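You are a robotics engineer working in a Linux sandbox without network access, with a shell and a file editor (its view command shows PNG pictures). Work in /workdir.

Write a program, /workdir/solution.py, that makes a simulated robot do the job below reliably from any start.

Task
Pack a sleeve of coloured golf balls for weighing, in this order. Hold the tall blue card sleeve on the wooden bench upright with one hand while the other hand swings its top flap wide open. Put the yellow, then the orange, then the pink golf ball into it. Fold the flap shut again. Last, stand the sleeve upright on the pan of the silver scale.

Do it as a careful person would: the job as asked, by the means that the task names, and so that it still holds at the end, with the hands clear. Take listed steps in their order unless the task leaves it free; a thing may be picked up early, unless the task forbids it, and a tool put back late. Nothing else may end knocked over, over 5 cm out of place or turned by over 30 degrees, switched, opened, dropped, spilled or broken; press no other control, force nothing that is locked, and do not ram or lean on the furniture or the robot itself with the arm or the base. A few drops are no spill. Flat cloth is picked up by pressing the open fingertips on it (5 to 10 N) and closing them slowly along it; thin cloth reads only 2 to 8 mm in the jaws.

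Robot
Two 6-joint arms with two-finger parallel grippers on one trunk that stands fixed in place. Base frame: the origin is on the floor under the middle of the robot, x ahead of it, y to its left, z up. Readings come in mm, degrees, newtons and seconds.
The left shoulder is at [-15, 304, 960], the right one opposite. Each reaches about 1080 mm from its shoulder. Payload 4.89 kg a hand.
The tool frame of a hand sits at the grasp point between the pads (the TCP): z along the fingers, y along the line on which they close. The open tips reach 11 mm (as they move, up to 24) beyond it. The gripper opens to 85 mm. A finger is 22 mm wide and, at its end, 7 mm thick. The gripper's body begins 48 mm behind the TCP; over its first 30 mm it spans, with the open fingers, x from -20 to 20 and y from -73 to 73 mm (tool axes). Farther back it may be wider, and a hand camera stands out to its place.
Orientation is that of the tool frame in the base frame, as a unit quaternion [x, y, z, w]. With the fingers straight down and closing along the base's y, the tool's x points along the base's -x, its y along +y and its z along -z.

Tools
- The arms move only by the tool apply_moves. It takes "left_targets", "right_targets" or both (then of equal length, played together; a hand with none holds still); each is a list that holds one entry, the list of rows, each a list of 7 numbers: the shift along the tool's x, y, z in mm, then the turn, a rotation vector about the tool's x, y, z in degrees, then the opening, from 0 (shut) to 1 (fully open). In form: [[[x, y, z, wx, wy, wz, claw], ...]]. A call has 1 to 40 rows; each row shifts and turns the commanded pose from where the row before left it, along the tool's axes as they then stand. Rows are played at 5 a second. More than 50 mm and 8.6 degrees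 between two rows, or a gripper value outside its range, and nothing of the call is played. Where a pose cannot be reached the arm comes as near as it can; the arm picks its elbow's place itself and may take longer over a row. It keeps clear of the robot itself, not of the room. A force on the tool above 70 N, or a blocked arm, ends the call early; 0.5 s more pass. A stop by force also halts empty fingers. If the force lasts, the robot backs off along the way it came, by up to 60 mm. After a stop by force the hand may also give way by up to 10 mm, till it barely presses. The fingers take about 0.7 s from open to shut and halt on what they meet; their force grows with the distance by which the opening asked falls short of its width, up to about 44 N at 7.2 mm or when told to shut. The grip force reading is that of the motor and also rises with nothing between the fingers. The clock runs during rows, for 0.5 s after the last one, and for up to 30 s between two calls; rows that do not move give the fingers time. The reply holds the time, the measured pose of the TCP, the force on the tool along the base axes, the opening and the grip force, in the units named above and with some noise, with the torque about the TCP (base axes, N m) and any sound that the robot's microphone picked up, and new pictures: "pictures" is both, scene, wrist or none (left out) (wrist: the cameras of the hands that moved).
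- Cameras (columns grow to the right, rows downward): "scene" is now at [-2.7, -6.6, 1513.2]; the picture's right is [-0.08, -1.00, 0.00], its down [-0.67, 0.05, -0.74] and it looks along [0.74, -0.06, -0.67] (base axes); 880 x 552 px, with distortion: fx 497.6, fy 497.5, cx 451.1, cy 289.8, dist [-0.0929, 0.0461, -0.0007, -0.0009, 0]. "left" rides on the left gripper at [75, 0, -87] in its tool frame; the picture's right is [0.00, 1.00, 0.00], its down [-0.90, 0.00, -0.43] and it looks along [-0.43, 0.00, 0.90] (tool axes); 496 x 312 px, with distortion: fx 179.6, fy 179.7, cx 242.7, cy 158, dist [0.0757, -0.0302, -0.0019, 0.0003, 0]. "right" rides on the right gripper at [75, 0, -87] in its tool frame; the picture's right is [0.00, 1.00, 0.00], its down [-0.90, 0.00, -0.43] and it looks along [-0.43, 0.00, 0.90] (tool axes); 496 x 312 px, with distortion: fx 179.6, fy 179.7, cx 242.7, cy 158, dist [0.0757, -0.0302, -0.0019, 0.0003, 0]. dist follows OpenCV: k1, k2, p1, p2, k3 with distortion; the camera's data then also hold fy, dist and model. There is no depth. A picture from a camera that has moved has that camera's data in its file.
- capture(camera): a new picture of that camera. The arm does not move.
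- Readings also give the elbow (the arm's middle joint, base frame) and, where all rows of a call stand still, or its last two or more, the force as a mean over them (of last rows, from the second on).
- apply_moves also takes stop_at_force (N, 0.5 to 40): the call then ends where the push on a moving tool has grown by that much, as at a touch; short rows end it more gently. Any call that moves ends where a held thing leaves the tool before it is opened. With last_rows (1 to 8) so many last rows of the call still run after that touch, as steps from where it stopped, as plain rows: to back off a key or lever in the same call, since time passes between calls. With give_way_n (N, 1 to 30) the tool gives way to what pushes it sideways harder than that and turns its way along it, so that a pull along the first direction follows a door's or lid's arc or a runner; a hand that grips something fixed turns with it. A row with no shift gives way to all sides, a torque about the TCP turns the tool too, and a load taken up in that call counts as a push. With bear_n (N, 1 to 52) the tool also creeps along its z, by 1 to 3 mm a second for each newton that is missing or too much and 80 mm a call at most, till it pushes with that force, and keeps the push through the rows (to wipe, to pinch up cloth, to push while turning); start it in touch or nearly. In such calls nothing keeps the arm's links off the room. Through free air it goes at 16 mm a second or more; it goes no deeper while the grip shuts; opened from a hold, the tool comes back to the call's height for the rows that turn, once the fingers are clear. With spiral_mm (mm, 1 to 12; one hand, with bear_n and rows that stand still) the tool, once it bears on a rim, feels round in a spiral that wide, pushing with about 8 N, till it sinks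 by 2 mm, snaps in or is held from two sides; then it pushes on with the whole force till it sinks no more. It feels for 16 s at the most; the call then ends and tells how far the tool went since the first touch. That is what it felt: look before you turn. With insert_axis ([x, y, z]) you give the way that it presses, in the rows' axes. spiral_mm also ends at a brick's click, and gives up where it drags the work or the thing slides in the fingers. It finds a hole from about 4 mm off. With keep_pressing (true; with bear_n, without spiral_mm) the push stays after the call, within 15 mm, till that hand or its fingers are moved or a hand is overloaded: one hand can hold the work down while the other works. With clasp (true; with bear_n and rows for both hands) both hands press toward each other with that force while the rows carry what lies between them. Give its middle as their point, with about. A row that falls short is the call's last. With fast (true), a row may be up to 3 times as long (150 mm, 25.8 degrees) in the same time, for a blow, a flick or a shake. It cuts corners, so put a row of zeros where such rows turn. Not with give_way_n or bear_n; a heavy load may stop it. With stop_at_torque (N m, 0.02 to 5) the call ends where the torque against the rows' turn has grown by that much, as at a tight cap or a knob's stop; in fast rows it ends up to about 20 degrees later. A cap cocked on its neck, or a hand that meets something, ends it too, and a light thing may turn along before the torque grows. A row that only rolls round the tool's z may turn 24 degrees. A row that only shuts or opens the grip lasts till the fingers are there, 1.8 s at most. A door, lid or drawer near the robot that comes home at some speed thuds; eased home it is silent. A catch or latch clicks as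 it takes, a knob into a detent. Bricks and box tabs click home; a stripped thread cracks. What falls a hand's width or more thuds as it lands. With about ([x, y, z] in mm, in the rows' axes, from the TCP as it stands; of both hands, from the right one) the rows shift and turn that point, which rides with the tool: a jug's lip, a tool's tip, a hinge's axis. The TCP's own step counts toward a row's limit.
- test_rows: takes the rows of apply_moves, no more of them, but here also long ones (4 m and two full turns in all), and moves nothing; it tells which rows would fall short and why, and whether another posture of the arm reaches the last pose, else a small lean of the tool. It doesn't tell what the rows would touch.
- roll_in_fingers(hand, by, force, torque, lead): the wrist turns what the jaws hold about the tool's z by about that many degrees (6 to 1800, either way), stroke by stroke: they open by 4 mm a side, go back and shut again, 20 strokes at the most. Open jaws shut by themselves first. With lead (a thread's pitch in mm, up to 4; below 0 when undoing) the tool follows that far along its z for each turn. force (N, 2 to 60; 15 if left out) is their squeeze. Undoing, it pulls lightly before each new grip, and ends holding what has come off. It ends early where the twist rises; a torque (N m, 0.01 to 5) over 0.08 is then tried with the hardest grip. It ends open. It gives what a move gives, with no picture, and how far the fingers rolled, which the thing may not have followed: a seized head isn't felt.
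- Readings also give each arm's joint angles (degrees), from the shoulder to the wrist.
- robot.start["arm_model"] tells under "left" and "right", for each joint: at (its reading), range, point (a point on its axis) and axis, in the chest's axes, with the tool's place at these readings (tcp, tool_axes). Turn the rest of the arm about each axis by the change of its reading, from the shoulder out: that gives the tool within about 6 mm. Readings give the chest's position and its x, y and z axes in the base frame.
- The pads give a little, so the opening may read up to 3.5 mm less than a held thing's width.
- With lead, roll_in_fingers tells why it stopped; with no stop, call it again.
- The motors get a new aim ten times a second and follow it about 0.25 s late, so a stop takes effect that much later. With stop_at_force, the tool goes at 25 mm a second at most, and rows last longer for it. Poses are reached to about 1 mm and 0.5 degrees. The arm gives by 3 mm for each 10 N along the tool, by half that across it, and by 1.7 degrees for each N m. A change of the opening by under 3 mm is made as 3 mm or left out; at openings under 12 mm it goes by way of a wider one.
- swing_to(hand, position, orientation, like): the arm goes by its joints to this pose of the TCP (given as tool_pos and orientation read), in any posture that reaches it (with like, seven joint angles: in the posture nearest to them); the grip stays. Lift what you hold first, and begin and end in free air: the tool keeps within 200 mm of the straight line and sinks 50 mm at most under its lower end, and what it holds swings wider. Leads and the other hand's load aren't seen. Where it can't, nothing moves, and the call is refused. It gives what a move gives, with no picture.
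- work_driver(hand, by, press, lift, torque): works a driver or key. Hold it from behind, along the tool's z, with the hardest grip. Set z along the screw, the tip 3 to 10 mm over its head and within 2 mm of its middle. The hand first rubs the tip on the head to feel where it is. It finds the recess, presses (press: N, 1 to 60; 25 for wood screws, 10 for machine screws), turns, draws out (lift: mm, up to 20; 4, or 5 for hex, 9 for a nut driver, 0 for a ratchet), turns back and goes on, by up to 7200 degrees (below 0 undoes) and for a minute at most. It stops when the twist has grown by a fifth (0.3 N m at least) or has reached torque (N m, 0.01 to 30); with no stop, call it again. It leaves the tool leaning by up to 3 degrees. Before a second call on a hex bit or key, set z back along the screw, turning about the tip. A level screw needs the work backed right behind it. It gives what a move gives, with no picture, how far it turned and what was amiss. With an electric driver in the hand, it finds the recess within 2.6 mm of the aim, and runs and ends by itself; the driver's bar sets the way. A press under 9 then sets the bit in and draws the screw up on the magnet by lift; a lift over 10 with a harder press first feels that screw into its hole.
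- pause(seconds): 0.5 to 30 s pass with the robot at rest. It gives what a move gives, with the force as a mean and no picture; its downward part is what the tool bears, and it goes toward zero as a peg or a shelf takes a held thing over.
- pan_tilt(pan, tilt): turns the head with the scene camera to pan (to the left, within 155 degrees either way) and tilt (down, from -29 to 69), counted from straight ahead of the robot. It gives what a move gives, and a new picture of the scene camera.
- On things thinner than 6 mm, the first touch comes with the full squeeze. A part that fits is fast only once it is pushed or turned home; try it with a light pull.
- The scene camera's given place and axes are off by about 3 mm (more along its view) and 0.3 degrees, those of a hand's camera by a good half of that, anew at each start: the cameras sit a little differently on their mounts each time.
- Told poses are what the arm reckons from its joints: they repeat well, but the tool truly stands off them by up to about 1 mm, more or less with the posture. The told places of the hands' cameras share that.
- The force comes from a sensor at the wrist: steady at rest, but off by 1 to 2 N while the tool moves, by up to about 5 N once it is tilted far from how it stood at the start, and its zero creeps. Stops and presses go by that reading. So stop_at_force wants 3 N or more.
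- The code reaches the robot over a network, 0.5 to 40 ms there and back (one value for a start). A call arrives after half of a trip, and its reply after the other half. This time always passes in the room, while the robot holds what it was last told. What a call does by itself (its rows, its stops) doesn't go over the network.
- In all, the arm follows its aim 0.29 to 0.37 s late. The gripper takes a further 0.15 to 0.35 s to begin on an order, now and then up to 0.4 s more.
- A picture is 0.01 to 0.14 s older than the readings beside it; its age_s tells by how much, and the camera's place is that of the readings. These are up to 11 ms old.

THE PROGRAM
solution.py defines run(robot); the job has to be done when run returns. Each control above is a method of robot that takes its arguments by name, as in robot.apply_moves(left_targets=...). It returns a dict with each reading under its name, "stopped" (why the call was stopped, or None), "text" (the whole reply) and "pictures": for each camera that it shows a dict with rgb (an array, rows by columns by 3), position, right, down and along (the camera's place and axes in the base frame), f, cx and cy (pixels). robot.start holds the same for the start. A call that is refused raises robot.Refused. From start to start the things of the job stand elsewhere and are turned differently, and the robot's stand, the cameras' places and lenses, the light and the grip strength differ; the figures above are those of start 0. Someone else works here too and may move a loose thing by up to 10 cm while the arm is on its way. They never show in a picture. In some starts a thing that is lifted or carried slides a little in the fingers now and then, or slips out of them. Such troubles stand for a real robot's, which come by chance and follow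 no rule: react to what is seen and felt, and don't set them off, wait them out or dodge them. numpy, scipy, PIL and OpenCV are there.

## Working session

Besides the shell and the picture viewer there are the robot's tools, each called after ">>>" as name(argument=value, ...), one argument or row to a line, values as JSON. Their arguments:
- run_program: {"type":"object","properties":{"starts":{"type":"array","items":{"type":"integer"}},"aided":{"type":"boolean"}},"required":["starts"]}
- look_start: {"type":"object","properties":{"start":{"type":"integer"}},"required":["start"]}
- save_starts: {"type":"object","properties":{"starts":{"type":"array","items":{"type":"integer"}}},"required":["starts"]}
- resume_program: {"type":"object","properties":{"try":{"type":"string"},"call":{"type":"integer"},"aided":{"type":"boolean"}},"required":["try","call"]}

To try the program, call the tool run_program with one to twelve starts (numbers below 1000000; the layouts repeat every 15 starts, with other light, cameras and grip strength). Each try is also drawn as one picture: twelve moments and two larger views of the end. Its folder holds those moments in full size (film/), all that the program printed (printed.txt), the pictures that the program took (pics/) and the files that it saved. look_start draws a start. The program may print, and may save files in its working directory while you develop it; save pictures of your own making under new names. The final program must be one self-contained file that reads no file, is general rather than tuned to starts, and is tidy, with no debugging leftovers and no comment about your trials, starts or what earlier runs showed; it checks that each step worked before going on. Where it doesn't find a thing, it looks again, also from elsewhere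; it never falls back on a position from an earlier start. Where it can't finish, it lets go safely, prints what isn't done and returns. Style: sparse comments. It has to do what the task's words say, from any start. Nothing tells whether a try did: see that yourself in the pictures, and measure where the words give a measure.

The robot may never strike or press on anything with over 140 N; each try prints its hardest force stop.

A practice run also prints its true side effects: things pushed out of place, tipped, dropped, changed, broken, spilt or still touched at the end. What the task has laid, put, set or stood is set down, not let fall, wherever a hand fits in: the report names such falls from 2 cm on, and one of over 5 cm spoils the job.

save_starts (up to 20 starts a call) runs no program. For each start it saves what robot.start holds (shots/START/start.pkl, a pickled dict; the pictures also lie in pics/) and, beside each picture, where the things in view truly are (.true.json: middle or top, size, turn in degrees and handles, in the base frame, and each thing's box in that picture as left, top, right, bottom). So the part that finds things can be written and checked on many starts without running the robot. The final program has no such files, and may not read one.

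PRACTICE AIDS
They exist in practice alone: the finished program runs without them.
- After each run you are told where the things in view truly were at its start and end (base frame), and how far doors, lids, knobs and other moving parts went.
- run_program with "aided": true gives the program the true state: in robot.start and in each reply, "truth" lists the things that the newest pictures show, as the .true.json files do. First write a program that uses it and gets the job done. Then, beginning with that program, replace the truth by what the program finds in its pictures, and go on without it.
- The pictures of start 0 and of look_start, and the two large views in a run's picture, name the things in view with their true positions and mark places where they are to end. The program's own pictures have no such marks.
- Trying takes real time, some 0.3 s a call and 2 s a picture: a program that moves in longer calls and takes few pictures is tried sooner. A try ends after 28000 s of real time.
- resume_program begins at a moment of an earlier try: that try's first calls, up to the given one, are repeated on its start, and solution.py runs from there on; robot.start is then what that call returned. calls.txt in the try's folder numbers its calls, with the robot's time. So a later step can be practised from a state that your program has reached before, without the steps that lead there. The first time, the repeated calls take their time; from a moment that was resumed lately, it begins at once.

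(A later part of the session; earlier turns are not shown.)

```bash
cd /workdir; ls; ls dev runs; cat dev/build.sh; cat dev/vision.py
```

```text
__pycache__
dev
pics
runs
shots
solution.py
start0
dev:
build.sh
cam.py
debug.py
e1.py
e2.py
e3.py
e4.py
job.py
kin.py
lg.sh
lib.py
mont.py
ov.py
shots.py
st.py
t2.py
t3.py
t4.py
tv.py
vision.py

runs:
002_start7
003_start7
004_start7
005_start7
009_start0
009_start11
#!/bin/sh
cd /workdir
if [ "$1" = final ]; then cat dev/vision.py dev/job.py > solution.py; else cat dev/vision.py dev/job.py dev/debug.py > solution.py; fi
python3 -m py_compile solution.py
"""Pack three golf balls into a card sleeve and stand it on the scale.

The right hand holds the sleeve from the side; the left works the flap and brings the balls.
Lengths are in mm and angles in degrees, in the base frame.
"""
from dataclasses import dataclass, replace

import cv2
import numpy as np
from scipy.optimize import least_squares, minimize
from scipy.spatial.transform import Rotation

UP = np.array([0.0, 0.0, 1.0])
BENCH_Z = 900.0
WOOD = np.array([200.0, 180.0, 150.0])
HALF, HEIGHT, FLAP, TAB = 23.5, 133.0, 46.0, 12.0
BALL_R = 21.35
BALL_COLOURS = {"yellow": (46, 78, 0.45), "orange": (12, 37, 0.56), "pink": (310, 352, 0.27)}
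SCALE_SIZE, SCALE_HEIGHT, PAN_OFFSET = (220.0, 170.0), 18.0, 18.0


def heading(angle):
    return np.array([np.cos(np.radians(angle)), np.sin(np.radians(angle)), 0.0])


def wrap(angle):
    return (angle + 180.0) % 360.0 - 180.0


def ramp(value, low, high):
    return np.clip((value - low) / (high - low), 0.0, 1.0)


# ---------------------------------------------------------------- seeing

def sample(image, pixels):
    pixels = np.clip(pixels, -9, 9999).astype(np.float32)
    return cv2.remap(image, pixels[..., 0], pixels[..., 1], cv2.INTER_LINEAR)


def matte(rgb, core):
    """A soft mask whose edge lies halfway between the colours inside and outside of core."""
    core = cv2.medianBlur(core.astype(np.uint8), 3)
    near = cv2.dilate(core, cv2.getStructuringElement(cv2.MORPH_ELLIPSE, (5, 5)))

    def colour(mask):
        weight = cv2.GaussianBlur(mask.astype(np.float32), (0, 0), 2.0)[..., None]
        return cv2.GaussianBlur(rgb * mask[..., None], (0, 0), 2.0) / (weight + 1e-4)

    inner, outer = colour(core), colour(1 - near)
    share = ((rgb - outer) * (inner - outer)).sum(2) / (((inner - outer) ** 2).sum(2) + 100)
    return np.maximum(core, near * np.clip(share, 0, 1)).astype(np.float32)


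class View:
    """An undistorted picture, colour-balanced on the bench, with its camera."""

    def __init__(self, picture):
        self.eye = np.array(picture["position"], float)
        self.axes = np.array([picture["right"], picture["down"], picture["along"]], float)
        self.focal = np.array([picture["f"], picture.get("fy", picture["f"])], float)
        self.middle = np.array([picture["cx"], picture["cy"]], float)
        lens = np.diag([*self.focal, 1.0])
        lens[:2, 2] = self.middle
        dist = np.array(picture.get("dist", np.zeros(5)), float)
        self.rgb = cv2.undistort(np.ascontiguousarray(picture["rgb"]), lens, dist).astype(np.float32)
        bench = self.sample(self.rgb, plane_grid((520, 950), (-700, 500), BENCH_Z, 10)).reshape(-1, 3)
        bench = bench[(bench.sum(1) > 150) & (bench[:, 0] > bench[:, 2])]
        if len(bench) > 50:
            bright = bench[bench.sum(1) >= np.median(bench.sum(1))]
            self.rgb *= (WOOD / np.median(bright, 0)).astype(np.float32)
        self.smooth = cv2.GaussianBlur(self.rgb, (0, 0), 0.7)
        self.hsv = cv2.cvtColor(self.smooth / 255, cv2.COLOR_RGB2HSV)
        red, blue, peak = self.rgb[..., 0], self.rgb[..., 2], self.rgb.max(2)
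        tint = (blue - red) / (blue + red + 20)
        self.blue = matte(self.rgb, tint > 0.15)
        self.dark = ramp(-peak, -55, -30)
        self.dim = ramp(-peak, -90, -60)
        self.white = ramp(tint, -0.125, -0.09) * (1 - self.blue) * ramp(peak, 95, 125)

    def project(self, points):
        local = (np.asarray(points, float) - self.eye) @ self.axes.T
        return local[..., :2] / np.maximum(local[..., 2:], 1.0) * self.focal + self.middle

    def rays(self, pixels):
        flat = (np.asarray(pixels, float) - self.middle) / self.focal
        rays = np.concatenate([flat, np.ones_like(flat[..., :1])], -1) @ self.axes
        return rays / np.linalg.norm(rays, axis=-1, keepdims=True)

    def sample(self, image, points):
        return sample(image, self.project(points))

    def inside(self, pixels, margin=3):
        return ((pixels > margin) & (pixels < np.array(self.blue.shape[::-1]) - 1 - margin)).all(-1)


def plane_grid(xs, ys, z, step):
    x, y = np.meshgrid(np.arange(*xs, step), np.arange(*ys, step), indexing="ij")
    return np.stack([x, y, np.full(x.shape, z)], -1).astype(float)


@dataclass
class Sleeve:
    """Middle of its foot, heading of its hinge line, and how far the flap is open."""
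    foot: np.ndarray
    yaw: float
    flap: float = 45.0
    fit: float = 0.0

    @property
    def front(self):
        return heading(self.yaw + 90)

    @property
    def mouth(self):
        return self.foot + UP * HEIGHT

    @property
    def hinge(self):
        return self.mouth - self.front * HALF

    def faces(self, eye):
        """The faces seen from eye, far to near, as (kind, corners)."""
        def quad(base, across, along):
            return np.array([base - across, base + across, base + across + along, base - across + along])

        line, front = heading(self.yaw), self.front
        body = []
        if eye[2] > self.mouth[2]:
            body.append(("inside", quad(self.hinge, line * HALF, front * 2 * HALF)))
        for side in range(4):
            normal, across = heading(self.yaw + 90 * (side + 1)), heading(self.yaw + 90 * side)
            base = self.foot + normal * HALF
            if (eye - base) @ normal > 0:
                body.append(("card", quad(base, across * HALF, UP * HEIGHT)))
                if side == 0:
                    body.append(("print", quad(base + UP * 8, across * 11, UP * (HEIGHT - 20))))
        cos, sin = np.cos(np.radians(self.flap)), np.sin(np.radians(self.flap))
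        along, outward = front * cos + UP * sin, UP * cos - front * sin
        outer = (eye - self.hinge) @ outward > 0
        flap = ("card" if outer else "lining", quad(self.hinge, line * HALF, along * FLAP))
        tab = [("tab", quad(self.hinge + along * (FLAP - 1), line * 21, -outward * TAB))] * (self.flap > 12)
        lid = tab + [flap] if outer else [flap] + tab
        return body + lid if eye[2] > self.mouth[2] else lid + body


class SleeveMatcher:
    """Scores how well a sleeve, drawn over a patch of a view, explains its colours."""
    KINDS = ("card", "print", "lining", "inside", "tab")

    def __init__(self, view, foot, reach=85.0, grain=0.9):
        self.view = view
        box = foot + np.array([[x, y, z] for x in (-reach, reach) for y in (-reach, reach) for z in (-8, 190)])
        pixels = view.project(box)
        self.low = np.maximum(pixels.min(0), 0).astype(int)
        high = np.minimum(pixels.max(0), view.blue.shape[::-1]).astype(int)
        self.usable = bool((high - self.low > 8).all())
        if not self.usable:
            return
        mm_per_pixel = np.linalg.norm(foot + UP * HEIGHT / 2 - view.eye) / view.focal[0]
        self.zoom = float(np.clip(round(mm_per_pixel / grain), 1, 3))
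        blue, dark, dim, white = (
            cv2.resize(image[self.low[1]:high[1], self.low[0]:high[0]], None, fx=self.zoom, fy=self.zoom)
            for image in (view.blue, view.dark, view.dim, view.white))
        card = np.maximum(2 * blue - 1, 1.1 * dim - 1)
        self.gains = np.stack([
            np.zeros_like(card), card, np.maximum(card, 2.3 * white - 1), np.maximum(card, 1.6 * dark - 1),
            np.maximum(np.minimum(card, 0.5), 2 * dark - 1), 2.5 * white - 1 + 0.6 * dark])
        self.gains = self.gains.reshape(len(self.gains), -1)
        self.shape = card.shape
        self.unit = max(1, np.count_nonzero(self.draw(Sleeve(foot, 20.0))))

    def draw(self, sleeve):
        labels = np.zeros(self.shape, np.uint8)
        for kind, corners in sleeve.faces(self.view.eye):
            pixels = (self.view.project(corners) - self.low + 0.5) * self.zoom - 0.5
            pixels = np.round(np.clip(pixels, -5000, 5000) * 16).astype(np.int32)
            cv2.fillConvexPoly(labels, pixels, self.KINDS.index(kind) + 1, cv2.LINE_8, 4)
        return labels

    def score(self, sleeve):
        labels = self.draw(sleeve).ravel()
        covered = np.flatnonzero(labels)
        return float(self.gains[labels[covered], covered].sum()) / self.unit


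def sleeve_scorer(views, foot):
    matchers = [m for m in (SleeveMatcher(view, foot) for view in views) if m.usable]
    return lambda sleeve: sum(m.score(sleeve) for m in matchers) / max(1, len(matchers))


def polish_sleeve(score, sleeve):
    def varied(step):
        return replace(sleeve, foot=sleeve.foot + [step[0], step[1], 0.0], yaw=sleeve.yaw + 2 * step[2])

    best = minimize(lambda step: -score(varied(step)), np.zeros(3), method="Nelder-Mead",
                    options={"initial_simplex": np.vstack([np.zeros(3), 7 * np.eye(3)]), "maxfev": 55})
    return replace(varied(best.x), fit=-best.fun)


def visible_edges(view, sleeve):
    """Points on the sleeve's edges that none of its faces hides, with the edges' directions."""
    faces = [corners for kind, corners in sleeve.faces(view.eye) if kind != "print"]
    points, directions, done = [], [], set()
    for index, corners in enumerate(faces):
        covers = [np.float32(view.project(nearer)) for nearer in faces[index + 1:]]
        for start, end in zip(corners, np.roll(corners, -1, 0)):
            length, key = np.linalg.norm(end - start), tuple(np.round(start + end, 1))
            if length < 30 or key in done:
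                continue
            done.add(key)
            for share in np.linspace(0.12, 0.88, 10 if length < 60 else 16):
                point = start + (end - start) * share
                pixel = view.project(point)
                if view.inside(pixel) and all(cv2.pointPolygonTest(c, tuple(pixel), True) < 0.3 for c in covers):
                    points.append(point)
                    directions.append((end - start) / length)
    return np.reshape(points, (-1, 3)), np.reshape(directions, (-1, 3))


def match_edges(view, sleeve, reach):
    """For each edge point that has one, the strongest colour step within reach across the edge."""
    points, directions = visible_edges(view, sleeve)
    if len(points) < 10:
        return None
    pixels = view.project(points)
    normals = (view.project(points + directions) - pixels)[:, ::-1] * [1, -1]
    normals /= np.linalg.norm(normals, axis=1, keepdims=True) + 1e-9
    span = max(1.5, reach * view.focal[0] / np.linalg.norm(sleeve.mouth - view.eye))
    offsets = np.linspace(-span, span, 41)
    lines = pixels[:, None] + normals[:, None] * offsets[:, None]
    step = normals[:, None] * 0.8
    contrast = np.linalg.norm(sample(view.smooth, lines + step) - sample(view.smooth, lines - step), axis=2)
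    best = (contrast * np.exp(-0.5 * (offsets / span) ** 2)).argmax(1)
    rows = np.arange(len(points))
    good = (contrast[rows, best] > 10) & (best > 0) & (best < len(offsets) - 1)
    return view, points[good], normals[good], lines[rows, best][good], len(points)


def snap_sleeve(views, sleeve, free_height=False):
    """Pull the sleeve's edges onto those in the views; fit becomes the share of them that is met."""
    for reach in (7.0, 4.0, 2.5, 1.5):
        matches = [match for match in (match_edges(view, sleeve, reach) for view in views) if match]
        if not matches:
            return replace(sleeve, fit=0.0)

        def shift(step):
            return np.array([step[0], step[1], step[3] * free_height])

        def misses(step):
            turn = Rotation.from_euler("z", step[2], degrees=True).as_matrix()
            return np.concatenate([
                ((view.project((points - sleeve.foot) @ turn.T + sleeve.foot + shift(step)) - seen) * normals).sum(1)
                for view, points, normals, seen, _ in matches])

        step = least_squares(lambda step: np.r_[misses(step), 0.05 * step], np.zeros(4),
                             loss="cauchy", f_scale=0.3 + reach / 6).x
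        fit = np.count_nonzero(np.abs(misses(step)) < 1.0) / sum(match[-1] for match in matches)
        sleeve = replace(sleeve, foot=sleeve.foot + shift(step), yaw=wrap(sleeve.yaw + step[2]), fit=fit)
    return sleeve


def fit_sleeve(views, foot, flap):
    """The best upright sleeve near foot, whichever way it is turned; fit counts colours and edges."""
    score = sleeve_scorer(views, foot)

    def settled(sleeve):
        sleeve = snap_sleeve(views, sleeve)
        return replace(sleeve, fit=(sleeve.fit + score(sleeve)) / 2)

    rough = [polish_sleeve(score, Sleeve(foot, yaw, flap)) for yaw in range(-180, 180, 45)]
    fits = [settled(sleeve) for sleeve in sorted(rough, key=lambda sleeve: -sleeve.fit)[:4]]
    best = max(fits, key=lambda sleeve: sleeve.fit)
    fits += [settled(replace(best, yaw=best.yaw + turn)) for turn in (-25, 25, 90, 180, 270)]
    return max(fits, key=lambda sleeve: sleeve.fit)


def sleeve_candidates(view, xs=(450, 1000), ys=(-750, 450), z=BENCH_Z):
    """Places where a narrow blue column seems to stand, likeliest first."""
    feet = plane_grid(xs, ys, z, 6)
    across = np.cross(feet - view.eye, UP)
    across *= 46 / np.linalg.norm(across, axis=-1, keepdims=True)
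    blue = view.blue * (1 - 0.5 * view.dark)
    strong = cv2.GaussianBlur(blue, (0, 0), 1.5)

    def mean(offset, heights):
        return np.mean([view.sample(strong, feet + offset + UP * height) for height in heights], 0)

    heights = np.linspace(-10, 125, 10)
    score = mean(0, heights) - 0.4 * (mean(across, heights) + mean(-across, heights) + mean(0, [-50]))
    found = []
    floor = max(0.25, 0.6 * score.max())
    while len(found) < 3 and score.max() > floor:
        index = np.unravel_index(score.argmax(), score.shape)
        found.append(feet[index])
        score[np.linalg.norm(feet - feet[index], axis=-1) < 70] = 0
    return found


def find_sleeve(view, flap, **region):
    fits = [fit_sleeve([view], foot, flap) for foot in sleeve_candidates(view, **region)]
    fits = [sleeve for sleeve in fits if sleeve.fit > 0.55]
    return max(fits, key=lambda sleeve: sleeve.fit, default=None)


def flap_angle(views, sleeve):
    score = sleeve_scorer(views, sleeve.foot)
    return float(max(range(0, 156, 5), key=lambda angle: score(replace(sleeve, flap=angle))))


def colour_mask(view, colour):
    low, high, saturation = BALL_COLOURS[colour]
    hue, sat, value = view.hsv.transpose(2, 0, 1)
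    return ((hue > low) & (hue < high) & (sat > saturation) & (value > 0.12)).astype(np.uint8)


def cone_rays(view, axis, radii):
    """Rays all round axis, one row for each bearing and one column for each half angle."""
    first = np.cross(axis, view.axes[0])
    first /= np.linalg.norm(first)
    bearings = np.linspace(0, 2 * np.pi, 60, endpoint=False)[:, None, None]
    sideways = np.cos(bearings) * first + np.sin(bearings) * np.cross(axis, first)
    return np.cos(radii)[:, None] * axis + np.sin(radii)[:, None] * sideways


def fit_outline(view, axis, radius):
    """The cone of sight round a ball: its axis, half angle and the share of the rim that is seen."""
    pixel, rng = 1 / view.focal[0], np.random.default_rng(0)
    for low, high in ((0.75, 1.5), (0.86, 1.14)):
        radii = radius * np.linspace(low, high, 60)
        outer, inner = (view.sample(view.smooth, view.eye + 100 * cone_rays(view, axis, radii + side * pixel))
                        for side in (0.8, -0.8))
        fading = np.ptp(inner, axis=2) - np.ptp(outer, axis=2)
        contrast = fading + 0.4 * np.linalg.norm(outer - inner, axis=2)
        rays = cone_rays(view, axis, radii)[np.arange(60), contrast.argmax(1)]
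        trios = rays[(rng.integers(0, 60, (300, 1)) + [0, 16, 32] + rng.integers(0, 10, (300, 3))) % 60]
        planes = np.linalg.solve(trios + 1e-9 * np.eye(3), np.ones((300, 3, 1)))[..., 0]
        size = np.maximum(np.linalg.norm(planes, axis=1, keepdims=True), 1.0)
        misses = np.arccos(np.clip(planes @ rays.T / size, -1, 1)) - np.arccos(1 / size)
        near = np.abs(misses) < 0.6 * pixel + 0.015 * radius
        rim = rays[near[near.sum(1).argmax()]]
        plane = np.linalg.lstsq(rim, np.ones(len(rim)), rcond=None)[0]
        axis, radius = plane / np.linalg.norm(plane), np.arccos(1 / max(np.linalg.norm(plane), 1.000001))
    return axis, radius, len(rim) / 60


def find_balls(view, colour):
    """Centres, by their apparent size, of the round patches of that colour, the clearest first."""
    mask = colour_mask(view, colour)
    patches = cv2.morphologyEx(mask, cv2.MORPH_CLOSE, np.ones((5, 5), np.uint8))
    found = []
    for contour in cv2.findContours(patches, cv2.RETR_EXTERNAL, cv2.CHAIN_APPROX_SIMPLE)[0]:
        if cv2.contourArea(contour) < 45:
            continue
        depth = cv2.distanceTransform(cv2.drawContours(0 * mask, [contour], 0, 1, -1), cv2.DIST_L2, 5)
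        _, deepest, _, middle = cv2.minMaxLoc(depth)
        axis = view.rays(middle)
        axis, radius, rim = fit_outline(view, axis, deepest / view.focal[0] * (axis @ view.axes[2]))
        disc, ring = (view.sample(mask, view.eye + 100 * cone_rays(view, axis, radius * np.array(shares))).mean()
                      for shares in ((0.3, 0.55, 0.7, 0.85), (1.25, 1.4)))
        if rim > 0.35 and disc > 0.45 and ring < 0.3:
            found.append((rim + disc - ring, view.eye + axis * BALL_R / np.sin(radius)))
    return [centre for _, centre in sorted(found, key=lambda ball: -ball[0])]


def ball_on_bench(view, colour):
    """The centre of the ball lying on the bench or on something low; None if it is not in view."""
    for centre in find_balls(view, colour):
        ray = centre - view.eye
        if ray[2] > -30:
            continue
        stretch = (BENCH_Z + 31 - view.eye[2]) / ray[2]
        level = view.eye + ray * stretch
        if not (430 < level[0] < 1050 and abs(level[1]) < 800):
            continue
        if np.linalg.norm(ray) < 280:
            if abs(centre[2] - level[2]) < 24:
                return centre
        elif 0.8 < stretch < 1.2:
            return level
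    return None


@dataclass
class Scale:
    """Middle of its top and the heading from its display to its pan."""
    top: np.ndarray
    yaw: float

    @property
    def pan(self):
        return self.top + heading(self.yaw) * PAN_OFFSET

    @property
    def corners(self):
        along, across = heading(self.yaw) * SCALE_SIZE[0] / 2, heading(self.yaw + 90) * SCALE_SIZE[1] / 2
        return np.array([self.top + i * along + j * across for i in (-1, 1) for j in (-1, 1)])


def find_scale(view):
    """Match a grey plate with a pale green display against the bench seen from above."""
    step = 4
    grid = plane_grid((400, 1100), (-650, 450), BENCH_Z + SCALE_HEIGHT, step)
    rgb = view.sample(view.smooth, grid)
    light, total = rgb.mean(2), rgb.sum(2) + 30
    warmth, green = (rgb[..., 0] - rgb[..., 2]) / total, (rgb[..., 1] - rgb[..., 0]) / total
    plate = ramp(light, 60, 80) * ramp(-light, -150, -125) * ramp(warmth, 0.0, 0.025) * ramp(-warmth, -0.13, -0.1)
    display = ramp(green, -0.008, 0.005) * ramp(light, 110, 140) * ramp(warmth, -0.02, 0.0)
    u, v = np.meshgrid(*[np.arange(-160, 161, step)] * 2, indexing="ij")
    best = (0.0, None)
    for yaw in range(-180, 180, 4):
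        cos, sin = heading(yaw)[:2]
        along, across = u * cos + v * sin, v * cos - u * sin
        beyond = np.maximum(np.abs(along) - SCALE_SIZE[0] / 2, np.abs(across) - SCALE_SIZE[1] / 2)
        window = (np.abs(along + 86) < 12) & (np.abs(across) < 30)
        inside, rim = (beyond < 0) & ~window, (beyond > 0) & (beyond < 20)
        score = cv2.filter2D(plate, -1, np.float32(inside / inside.sum() - 0.6 * rim / rim.sum()))
        score += cv2.filter2D(display, -1, np.float32(0.4 * window / window.sum()))
        index = np.unravel_index(score.argmax(), score.shape)
        if score[index] > best[0]:
            best = (score[index], Scale(grid[index], float(yaw)))
    return best[1] if best[0] > 0.6 else None


def find_bench_edge(view, y):
    """The x of the bench's front edge about y: where its light top gives way to its darker face."""
    grid = plane_grid((380, 760), (y - 200, y + 200), BENCH_Z, 2)
    light = np.percentile(view.sample(view.rgb, grid).mean(2), 60, axis=1)
    top = light > 0.86 * np.percentile(light, 85)
    runs = np.flatnonzero(np.convolve(top, np.ones(20), "valid") == 20)
    return float(grid[runs[0], 0, 0]) if len(runs) else None
```

```bash
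cd /workdir; cat dev/job.py; cat dev/debug.py; cat dev/lg.sh; cat dev/shots.py
```

```text
# ---------------------------------------------------------------- moving

JAW_SPAN = 85.0
TIP_SHUT = 24.0
HOLD_TILT, HOLD_HEIGHT, HOLD_SHORT, HOLD_OPENING = 60.0, 73.0, 11.0, 41.5
HOLD_HEADINGS = (-22.0, 103.0)
WORK_HEADING, WEIGH_HEADING = 98.0, 60.0
BALL_DEPTH, BALL_SQUEEZE = 9.0, 34.0
PARK = {"left": np.array([400.0, 470.0, 1230.0]), "right": np.array([370.0, -520.0, 1200.0])}


class Trouble(Exception):
    """A step did not work."""


def aim(azimuth, tilt, roll=0.0):
    """Fingers leaning from straight down toward azimuth; roll 180 puts the camera on top."""
    return Rotation.from_euler("ZYZ", [azimuth, 180.0 - tilt, roll], degrees=True)


class Arm:
    def __init__(self, job, name):
        self.job, self.name = job, name
        self.opening = min(self.width, JAW_SPAN)

    def reading(self, key):
        return self.job.reply[f"{self.name}_{key}"]

    @property
    def position(self):
        return np.array(self.reading("tool_pos"), float)

    @property
    def rotation(self):
        return Rotation.from_quat(self.reading("orientation"))

    @property
    def width(self):
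        return float(self.reading("grip_width"))

    def play(self, rows, **options):
        rows = [[float(value) for value in row] + [self.opening / JAW_SPAN] for row in rows]
        for first in range(0, len(rows), 40):
            targets = {f"{self.name}_targets": [rows[first:first + 40]]}
            if self.job.note(self.job.robot.apply_moves(**targets, **options))["stopped"]:
                return False
        return True

    def travel(self, points, rotation=None, speed=200.0, turn=40.0, opening=None, **options):
        """Go through the points, turning on the first leg; False if the robot stopped early."""
        if opening is not None:
            self.opening = opening
        place, pose, rows = self.position, self.rotation, []
        for point in points:
            swing = np.zeros(3) if rotation is None else (pose.inv() * rotation).as_rotvec(degrees=True)
            count = max(1, int(np.ceil(5 * max(np.linalg.norm(point - place) / speed, np.linalg.norm(swing) / turn))))
            for _ in range(count):
                rows.append([*pose.inv().apply((point - place) / count), *swing / count])
                pose = pose * Rotation.from_rotvec(swing / count, degrees=True)
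            place = point
        return self.play(rows + [np.zeros(6)] * ("stop_at_force" not in options), **options)

    def go(self, *points, **options):
        if not self.travel(points, **options):
            raise Trouble(f"the {self.name} arm stopped: {self.job.reply['stopped']}")
        if np.linalg.norm(self.position - points[-1]) > 6:
            raise Trouble(f"the {self.name} arm fell short")

    def touch(self, point, force, speed=10.0):
        """Go toward point until something pushes back; True if something did."""
        return not self.travel([point], speed=speed, stop_at_force=force)

    def jaws(self, opening):
        self.opening = opening
        self.play([np.zeros(6)])

    def look(self):
        return self.job.look(self.name)


# ---------------------------------------------------------------- the job

class Job:
    def __init__(self, robot):
        self.robot, self.reply, self.clicked = robot, robot.start, False
        self.left, self.right = Arm(self, "left"), Arm(self, "right")
        self.sleeve = self.scale = self.spot = self.hold = None
        self.flap = 45.0
        self.todo = ["hold the sleeve", "open the flap", *(f"put in the {colour} ball" for colour in BALL_COLOURS),
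                     "shut the flap", "stand the sleeve on the scale"]

    def note(self, reply):
        self.reply = reply
        self.clicked |= "click" in reply["text"]
        return reply

    def look(self, camera):
        return View(self.robot.capture(camera=camera)["pictures"][camera])

    def search(self, finder, what, pan=-5.0):
        """Look for something with the head, turning it further if need be."""
        for turn, tilt in ((0, 42), (-25, 38), (25, 38), (0, 32)):
            view = View(self.note(self.robot.pan_tilt(pan=pan + turn, tilt=tilt))["pictures"]["scene"])
            found = finder(view)
            if found is not None:
                return found
        raise Trouble(f"the {what} is nowhere to be seen")

    def park_left(self):
        arm = self.left
        clear = np.array([*arm.position[:2], max(arm.position[2], BENCH_Z + 230)])
        if clear[2] > arm.position[2]:
            arm.go(clear)
        arm.go(PARK["left"], rotation=aim(-90, 0, 180), speed=240, opening=JAW_SPAN)

    def survey(self):
        self.park_left()
        self.scale = self.search(find_scale, "scale")
        y = self.scale.corners[:, 1].min() - 58
        self.spot = np.array([self.search(lambda view: find_bench_edge(view, y), "bench edge") + 58, y, BENCH_Z])

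    # the sleeve in the right hand

    def hold_point(self, foot, azimuth):
        return foot + UP * HOLD_HEIGHT - heading(azimuth) * HOLD_SHORT

    def holding(self):
        return 43.0 < self.right.width < 50.0 and self.right.opening == HOLD_OPENING

    def grasp_heading(self, sleeve):
        """Best the jaws take the front and back, which leaves both ways of the flap free."""
        headings = [wrap(sleeve.yaw + turn) for turn in (0, 180, 90, 270)]
        return next(azimuth for azimuth in headings if HOLD_HEADINGS[0] <= azimuth <= HOLD_HEADINGS[1])

    def grasp_sleeve(self):
        arm = self.right
        for _ in range(6):
            sleeve = self.search(lambda view: find_sleeve(view, self.flap), "sleeve")
            azimuth = self.grasp_heading(sleeve)
            arm.go(self.hold_point(sleeve.foot, azimuth) - heading(azimuth) * 130 + UP * 150,
                   rotation=aim(azimuth, HOLD_TILT), opening=JAW_SPAN)
            far = arm.look()
            seen = fit_sleeve([far], sleeve.foot, self.flap)
            arm.go(self.hold_point(seen.foot, azimuth) - heading(azimuth) * 85 + UP * 55)
            near = arm.look()
            seen = fit_sleeve([far, near], seen.foot, self.flap)
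            azimuth += wrap(4 * (seen.yaw - azimuth)) / 4
            point = self.hold_point(seen.foot, azimuth)
            arm.go(point - heading(azimuth) * 55 + UP * 20, point, rotation=aim(azimuth, HOLD_TILT), speed=80)
            arm.look()
            arm.jaws(54)
            arm.jaws(HOLD_OPENING)
            if self.holding():
                self.sleeve = replace(seen, yaw=azimuth + 90 * round(wrap(seen.yaw - azimuth) / 90))
                self.hold = azimuth
                return
        raise Trouble("could not grip the sleeve")

    def carry_sleeve(self, foot, azimuth, clearance):
        arm, start = self.right, self.sleeve.foot
        level = UP * (max(start[2], foot[2]) + clearance + HOLD_HEIGHT)
        flat = np.array([1.0, 1.0, 0.0])
        arm.go(arm.position * flat + level, speed=50)
        arm.look()
        if foot[0] < start[0] - 30:
            arm.go(self.hold_point([foot[0] + 10, start[1], 0], self.hold) * flat + level, speed=80)
        point = self.hold_point(foot, azimuth)
        arm.go(point * flat + level, rotation=aim(azimuth, HOLD_TILT), speed=80, turn=25)
        arm.look()
        arm.touch(point - UP * 12, 3.0)
        self.sleeve = replace(self.sleeve, foot=foot, yaw=wrap(self.sleeve.yaw + azimuth - self.hold))
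        self.hold = azimuth

    def release_sleeve(self):
        arm, back = self.right, -heading(self.hold)
        arm.jaws(54)
        arm.jaws(JAW_SPAN)
        point = arm.position
        arm.go(point + back * 55 + UP * 20, point + back * 130 + UP * 150, speed=120)
        self.hold = None

    def take_sleeve(self):
        for _ in range(4):
            self.grasp_sleeve()
            if abs(np.sin(np.radians(self.sleeve.yaw - self.hold))) < 0.5:
                self.carry_sleeve(self.spot, WORK_HEADING, 8)
                return
            self.carry_sleeve(self.spot, WORK_HEADING if self.hold > 20 else -15.0, 8)
            self.release_sleeve()
        raise Trouble("could not turn the sleeve")

    # the flap and the balls, with the left hand

    def left_aim(self, tilt):
        return aim(self.hold - 180, tilt, 180)

    def fingertip(self, tilt, ahead, above, aside):
        """The tool's place that puts its shut tips ahead of and above the hinge, and aside toward itself."""
        tip = self.sleeve.hinge + self.sleeve.front * ahead + UP * above + heading(self.hold) * aside
        return tip - self.left_aim(tilt).apply([0, 0, TIP_SHUT])

    def view_sleeve(self):
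        """Look at the held sleeve from the side and from above."""
        side, mouth = heading(self.hold), self.sleeve.mouth
        self.left.go(mouth + side * 130 + UP * 60, rotation=self.left_aim(45), opening=JAW_SPAN)
        views = [self.left.look()]
        self.left.go(mouth + side * 25 + UP * 85)
        return views + [self.left.look()]

    def open_flap(self):
        arm = self.left
        views = self.view_sleeve()
        self.sleeve = fit_sleeve(views, self.sleeve.foot, self.flap)
        arm.go(self.fingertip(45, 64, 60, -3), rotation=self.left_aim(45), opening=0)
        path = ((64, 15), (47, 15), (35, 18), (20, 22), (5, 24), (-5, 24), (-12, 21), (-15.5, 19.5))
        arm.go(*(self.fingertip(45, ahead, above, -3) for ahead, above in path), speed=35)
        arm.go(self.fingertip(45, 0, 40, 0), self.fingertip(45, 20, 70, 30), speed=100)
        self.flap = flap_angle(self.view_sleeve(), self.sleeve)

    def pick_ball(self, colour):
        arm = self.left
        ball = ball_on_bench(self.look("scene"), colour)
        if ball is None:
            self.park_left()
            ball = self.search(lambda view: ball_on_bench(view, colour), f"{colour} ball", pan=5.0)
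        arm.go(ball + UP * 130, rotation=aim(-90, 0, 180), opening=68)
        ball = ball_on_bench(arm.look(), colour)
        arm.go(ball + UP * 60)
        ball = ball_on_bench(arm.look(), colour)
        arm.go(ball + UP * 35)
        arm.touch(ball + UP * BALL_DEPTH, 5.0, speed=25)
        arm.look()
        arm.jaws(BALL_SQUEEZE)

    def put_ball(self, colour):
        arm, side, mouth = self.left, heading(self.hold), self.sleeve.mouth
        self.pick_ball(colour)
        arm.go(arm.position + UP * 50, speed=120)
        arm.go(mouth + side * 75 + UP * 55, rotation=self.left_aim(35), speed=150)
        seen = find_balls(arm.look(), colour)[0][0]
        offset = seen - arm.position
        arm.go(mouth + UP * 45 - offset, mouth + UP * 22 - offset, speed=60)
        arm.look()
        arm.jaws(51)
        arm.go(mouth + UP * 45 - offset)
        arm.go(mouth + side * 10 + UP * 70, opening=JAW_SPAN)
        arm.look()
        arm.go(mouth + side * 90 + UP * 80)

    def shut_flap(self):
        arm = self.left
        self.clicked = False
        arm.go(self.fingertip(55, -62, 70, 40), rotation=self.left_aim(55), opening=0)
        arm.go(self.fingertip(55, -62, -14, 8), speed=100)
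        path = ((-42, -12, 8), (-32, 4, 8), (-20, 18, 5), (-7, 29, 0), (12, 34, -3), (20, 32, -3), (28, 22, -3))
        arm.go(*(self.fingertip(55, *point) for point in path), speed=35)
        arm.touch(self.fingertip(55, 30, 4, -3), 3.0, speed=7)
        arm.go(self.fingertip(55, 24, 60, 40), speed=100)
        self.flap = flap_angle(self.view_sleeve(), self.sleeve)

    def weigh(self):
        self.park_left()
        self.scale = self.search(find_scale, "scale")
        self.carry_sleeve(self.scale.pan, WEIGH_HEADING, 12)
        self.release_sleeve()
        self.right.look()
        self.look("scene")

    def run(self):
        self.survey()
        self.take_sleeve()
        self.open_flap()
        for colour in BALL_COLOURS:
            self.put_ball(colour)
        self.shut_flap()
        self.weigh()


def run(robot):
    try:
        Job(robot).run()
    except Trouble as trouble:
        print(trouble)


# ======== development wrapper
import pickle as _pk, sys as _sys, time as _time
np.set_printoptions(precision=1,suppress=True,linewidth=220)
_log=open('log.txt','w')
def _p(*a): print(*a,file=_log,flush=True)
class _Spy:
    def __init__(s,r): s._r=r; s.start=r.start; s.Refused=r.Refused; s.n=0; s.truth=r.start.get('truth'); s.last=r.start; s.shots=[]
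    def __getattr__(s,name):
        def call(**kw):
            r=getattr(s._r,name)(**kw); s.n+=1
            if 'left_tool_pos' in r: s.last=r
            s.truth=r.get('truth')
            f=_sys._getframe(1); st=[]
            while f and f.f_code.co_name!='run':
                if f.f_code.co_name not in('play','travel','look','go'): st.append(f.f_code.co_name)
                f=f.f_back
            tr=''
            for t in s.truth or []:
                if t['name']=='ball sleeve': tr+=f" S{t['centre']} y{t['yaw']} t{t['tilt']}"
                if t['name']=='sleeve end flap': tr+=f" FLAP {t['now']}"
            h='left' if 'left_targets' in kw else 'right' if 'right_targets' in kw else None
            d=f"{h} {r[h+'_tool_pos']} F{r[h+'_contact_force']} w{r[h+'_grip_width']}/{r[h+'_finger_force']} j7 {r[h+'_joint angles'][6]}" if h else f"{name} {kw}"
            extra=[l for l in r.get('text','').split('\n') if not l.startswith(('left_','right_','left joints','right joints','chest','head','t:'))] if name!='capture' else ''
            _p(s.n,r.get('t'),'<'.join(st),d,extra or '',tr)
            for c,p in (r.get('pictures') or {}).items():
                q=dict(p); q['rgb']=cv2.imencode('.png',p['rgb'])[1]
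                s.shots.append(dict(n=s.n,cam=c,pic=q,truth=s.truth,where=st,state={k:v for k,v in s.last.items() if k not in('pictures','truth','text','arm_model')}))
            return r
        return call
def _wrap(name):
    f=globals()[name]
    def g(*a,**k):
        r=f(*a,**k); _p('     ',name,[x for x in a if isinstance(x,str)],'->',r); return r
    globals()[name]=g
for _n in ('fit_sleeve','flap_angle','ball_on_bench','find_scale','find_bench_edge','ball_in_jaws','ball_inside','foot_in_jaws','find_fallen_sleeve'):
    if _n in globals(): _wrap(_n)
_run=run
def run(robot):
    spy=_Spy(robot)
    try: _run(spy)
    finally: _pk.dump(spy.shots,open('shots.pkl','wb'))
#!/bin/sh
sed -E 's/array\(//g; s/np.float64\(([-0-9]+\.[0-9]?[0-9]?)[0-9]*\)/\1/g; s/([0-9]\.[0-9][0-9])[0-9]+/\1/g; s/<(take_sleeve|put_ball)//; s/, /,/g' /workdir/runs/$1/log.txt
import pickle,cv2,sys,numpy as np
def shots(run):
    S=pickle.load(open(f'/workdir/runs/{run}/shots.pkl','rb'))
    for s in S: s['pic']['rgb']=cv2.imdecode(s['pic']['rgb'],1)
    return S
def tr(s,name):
    t=[t for t in s['truth'] or [] if t['name']==name]
    return t[0] if t else None
def sheet(ims,cols,out='/tmp/a.png'):
    h=max(i.shape[0] for i in ims); w=max(i.shape[1] for i in ims)
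    W=np.zeros((h*((len(ims)+cols-1)//cols),w*cols,3),np.uint8)
    for k,i in enumerate(ims): W[k//cols*h:k//cols*h+i.shape[0],k%cols*w:k%cols*w+i.shape[1]]=i
    cv2.imwrite(out,W[...,::-1])
if __name__=='__main__':
    ims=[]
    for a in sys.argv[2:]:
        run,ns=a.split(':'); S=shots(run)
        for n in ns.split(','):
            for s in S:
                if s['n']==int(n):
                    im=s['pic']['rgb'].copy()
                    if s['cam']=='scene': im=im[100:412,200:696].copy()
                    cv2.putText(im,f"{run} {n} {s['cam']}",(2,12),0,.45,(255,0,0)); ims.append(im)
    sheet(ims,int(sys.argv[1]))
```

```bash
cd /workdir; dev/lg.sh 009_start0 | cut -c1-260; ls runs/009_start0; cat runs/009_start0/printed.txt | tail -20; nproc; free -g
```

```text
1 3.3 park_left<survey left [400.4,469.8,1230.2] F[0.5,-0.4,0.4] w85.1/0.1 j7 58.8   S[642.0,-273.0,966.0] y-82.0 t0 FLAP 44.8
2 4.3 search<survey pan_tilt {'pan': -5.0,'tilt': 42}   S[642.0,-273.0,966.0] y-82.0 t0 FLAP 44.8
      find_scale [] -> Scale(top=[ 736.,-118., 918.]),yaw=0.0)
3 6.0 search<survey pan_tilt {'pan': -5.0,'tilt': 42}   S[642.0,-273.0,966.0] y-82.0 t0 FLAP 44.8
      find_bench_edge [] -> 564.0
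4 7.1 search<grasp_sleeve pan_tilt {'pan': -5.0,'tilt': 42}   S[642.0,-273.0,966.0] y-82.0 t0 FLAP 44.8
      fit_sleeve [] -> Sleeve(foot=[ 641.1,-271.6, 900. ]),yaw=-86.79,flap=45.0,fit=0.86)
      fit_sleeve [] -> Sleeve(foot=[ 641.3,-271.8, 900. ]),yaw=-87.12,flap=45.0,fit=0.79)
      fit_sleeve [] -> Sleeve(foot=[656. ,130.7,900. ]),yaw=125.82,flap=45.0,fit=0.44)
5 12.2 grasp_sleeve right [648.9,-413.1,1123.1] F[0.0,-0.7,-1.0] w85.1/0.1 j7 -143.3   S[642.0,-273.0,966.0] y-82.0 t0 FLAP 44.8
6 None grasp_sleeve capture {'camera': 'right'}   S[642.0,-273.0,966.0] y-82.0 t0 FLAP 44.8
      fit_sleeve [] -> Sleeve(foot=[ 638.4,-264.2, 900. ]),yaw=102.70,flap=45.0,fit=0.49)
7 14.2 grasp_sleeve right [644.3,-359.9,1027.6] F[-0.1,-1.3,-1.4] w85.1/0.1 j7 -139.1   S[642.0,-273.0,966.0] y-82.0 t0 FLAP 44.8
8 None grasp_sleeve capture {'camera': 'right'}   S[642.0,-273.0,966.0] y-82.0 t0 FLAP 44.8
      fit_sleeve [] -> Sleeve(foot=[ 640.8,-262.1, 900. ]),yaw=-84.68,flap=45.0,fit=0.56)
9 17.1 grasp_sleeve right [641.7,-273.2,973.2] F[0.1,-1.1,-1.1] w85.1/0.0 j7 -131.7   S[642.0,-273.0,966.0] y-82.0 t0 FLAP 44.8
10 None grasp_sleeve capture {'camera': 'right'}   S[642.0,-273.0,966.0] y-82.0 t0 FLAP 44.8
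11 18.5 jaws<grasp_sleeve right [641.7,-273.2,973.3] F[-0.3,-1.0,-1.1] w54.0/0.0 j7 -131.7   S[642.0,-273.0,966.0] y-83.0 t0 FLAP 44.8
12 20.6 jaws<grasp_sleeve right [641.8,-273.5,973.6] F[0.3,-1.1,2.0] w47.3/22.2 j7 -131.9   S[641.0,-273.0,966.0] y-83.0 t0 FLAP 44.7
13 21.8 carry_sleeve right [641.6,-273.7,980.4] F[0.3,-0.6,-1.3] w47.3/22.1 j7 -131.8   S[641.0,-273.0,973.0] y-83.0 t0 FLAP 44.7
14 None carry_sleeve capture {'camera': 'right'}   S[641.0,-273.0,973.0] y-83.0 t0 FLAP 44.7
15 23.1 carry_sleeve right [623.3,-271.7,981.3] F[0.9,-1.2,-1.1] w47.3/21.7 j7 -134.8   S[623.0,-271.0,974.0] y-80.0 t1 FLAP 44.7
16 None carry_sleeve capture {'camera': 'right'}   S[623.0,-271.0,974.0] y-80.0 t1 FLAP 44.7
17 25.0 touch<carry_sleeve right [623.3,-271.6,973.9] F[-0.1,-0.8,0.6] w46.8/24.3 j7 -134.9 ["stopped in row 6 (right hand): the force on the tool changed by as much as was asked; the commanded pose now lies on the row's line,as far along as the tool got"]  S[
18 29.4 view_sleeve<open_flap left [604.2,-132.0,1092.2] F[-1.9,-0.9,1.3] w85.1/0.0 j7 131.8   S[623.0,-271.0,967.0] y-80.0 t1 FLAP 44.6
19 None view_sleeve<open_flap capture {'camera': 'left'}   S[623.0,-271.0,967.0] y-80.0 t1 FLAP 44.6
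20 30.9 view_sleeve<open_flap left [618.5,-236.0,1117.8] F[-1.7,0.2,1.6] w85.1/0.2 j7 139.4   S[623.0,-271.0,967.0] y-80.0 t1 FLAP 44.6
21 None view_sleeve<open_flap capture {'camera': 'left'}   S[623.0,-271.0,967.0] y-80.0 t1 FLAP 44.6
      fit_sleeve [] -> Sleeve(foot=[ 625.9,-274.2, 900. ]),yaw=-79.66,flap=45.0,fit=0.84)
22 34.0 open_flap left [663.4,-252.6,1110.0] F[-1.5,0.5,1.6] w0.0/34.6 j7 139.1   S[623.0,-271.0,967.0] y-80.0 t1 FLAP 44.5
23 39.5 open_flap left [586.2,-267.3,1069.8] F[-1.7,-0.3,1.9] w0.0/35.2 j7 143.3   S[623.0,-270.0,967.0] y-80.0 t1 FLAP 149.0
24 41.5 open_flap left [615.7,-228.4,1119.6] F[-0.9,-0.1,1.8] w0.0/34.8 j7 139.4   S[623.0,-270.0,967.0] y-80.0 t1 FLAP 149.0
25 43.0 view_sleeve<open_flap left [607.8,-145.7,1092.6] F[-0.9,0.5,1.3] w85.1/0.0 j7 132.9   S[623.0,-270.0,967.0] y-80.0 t1 FLAP 149.0
26 None view_sleeve<open_flap capture {'camera': 'left'}   S[623.0,-270.0,967.0] y-80.0 t1 FLAP 149.0
27 44.5 view_sleeve<open_flap left [622.2,-249.6,1118.8] F[-1.4,1.4,1.6] w85.1/0.1 j7 140.1   S[623.0,-270.0,967.0] y-80.0 t1 FLAP 149.0
28 None view_sleeve<open_flap capture {'camera': 'left'}   S[623.0,-270.0,967.0] y-80.0 t1 FLAP 149.0
      flap_angle [] -> 155.0
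29 None pick_ball capture {'camera': 'scene'}   S[623.0,-270.0,967.0] y-80.0 t1 FLAP 149.0
      ball_on_bench ['yellow'] -> [670.8  80.9 931. ]
30 47.5 pick_ball left [671.8,80.9,1059.4] F[0.6,0.0,0.7] w68.0/0.0 j7 107.6   S[623.0,-270.0,967.0] y-80.0 t1 FLAP 149.1
31 None pick_ball capture {'camera': 'left'}   S[623.0,-270.0,967.0] y-80.0 t1 FLAP 149.1
      ball_on_bench ['yellow'] -> [669.6  77.6 936.9]
32 48.8 pick_ball left [669.8,77.7,996.7] F[0.3,0.6,0.9] w68.0/0.0 j7 108.0   S[623.0,-270.0,967.0] y-80.0 t1 FLAP 149.1
33 None pick_ball capture {'camera': 'left'}   S[623.0,-270.0,967.0] y-80.0 t1 FLAP 149.1
      ball_on_bench ['yellow'] -> [670.1  78.1 936.5]
34 50.0 pick_ball left [669.7,77.9,972.3] F[-0.2,-0.2,0.5] w68.0/0.1 j7 108.0   S[623.0,-270.0,967.0] y-80.0 t1 FLAP 149.1
35 51.9 touch<pick_ball left [670.4,78.7,945.3] F[0.0,-0.2,1.3] w68.0/0.1 j7 107.9   S[623.0,-270.0,967.0] y-80.0 t1 FLAP 149.2
36 None pick_ball capture {'camera': 'left'}   S[623.0,-270.0,967.0] y-80.0 t1 FLAP 149.2
37 54.1 jaws<pick_ball left [670.2,78.7,945.4] F[-0.4,-0.4,1.3] w42.3/37.5 j7 107.9   S[623.0,-270.0,967.0] y-80.0 t1 FLAP 149.2
38 55.7 put_ball left [670.1,79.0,995.1] F[0.3,-0.2,0.1] w42.3/37.7 j7 107.9   S[623.0,-270.0,967.0] y-80.0 t1 FLAP 149.2
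39 58.6 put_ball left [615.0,-200.0,1086.9] F[-1.0,0.1,0.7] w42.3/37.4 j7 134.7   S[623.0,-270.0,967.0] y-80.0 t2 FLAP 149.3
40 None put_ball capture {'camera': 'left'}   S[623.0,-270.0,967.0] y-80.0 t2 FLAP 149.3
calls.txt
film
film.png
log.txt
pics
printed.txt
shots.pkl
solution.py
Traceback (most recent call last):
  File "solution.py", line 675, in run
    try: _run(spy)
         ~~~~^^^^^
  File "solution.py", line 631, in run
    Job(robot).run()
    ~~~~~~~~~~~~~~^^
  File "solution.py", line 624, in run
    self.put_ball(colour)
    ~~~~~~~~~~~~~^^^^^^^^
  File "solution.py", line 590, in put_ball
    seen = find_balls(arm.look(), colour)[0][0]
           ~~~~~~~~~~~~~~~~~~~~~~~~~~~~~~^^^
IndexError: list index out of range
2
               total        used        free      shared  buff/cache   available
Mem:               3           0           3           0           0           3
Swap:              0           0           0
```

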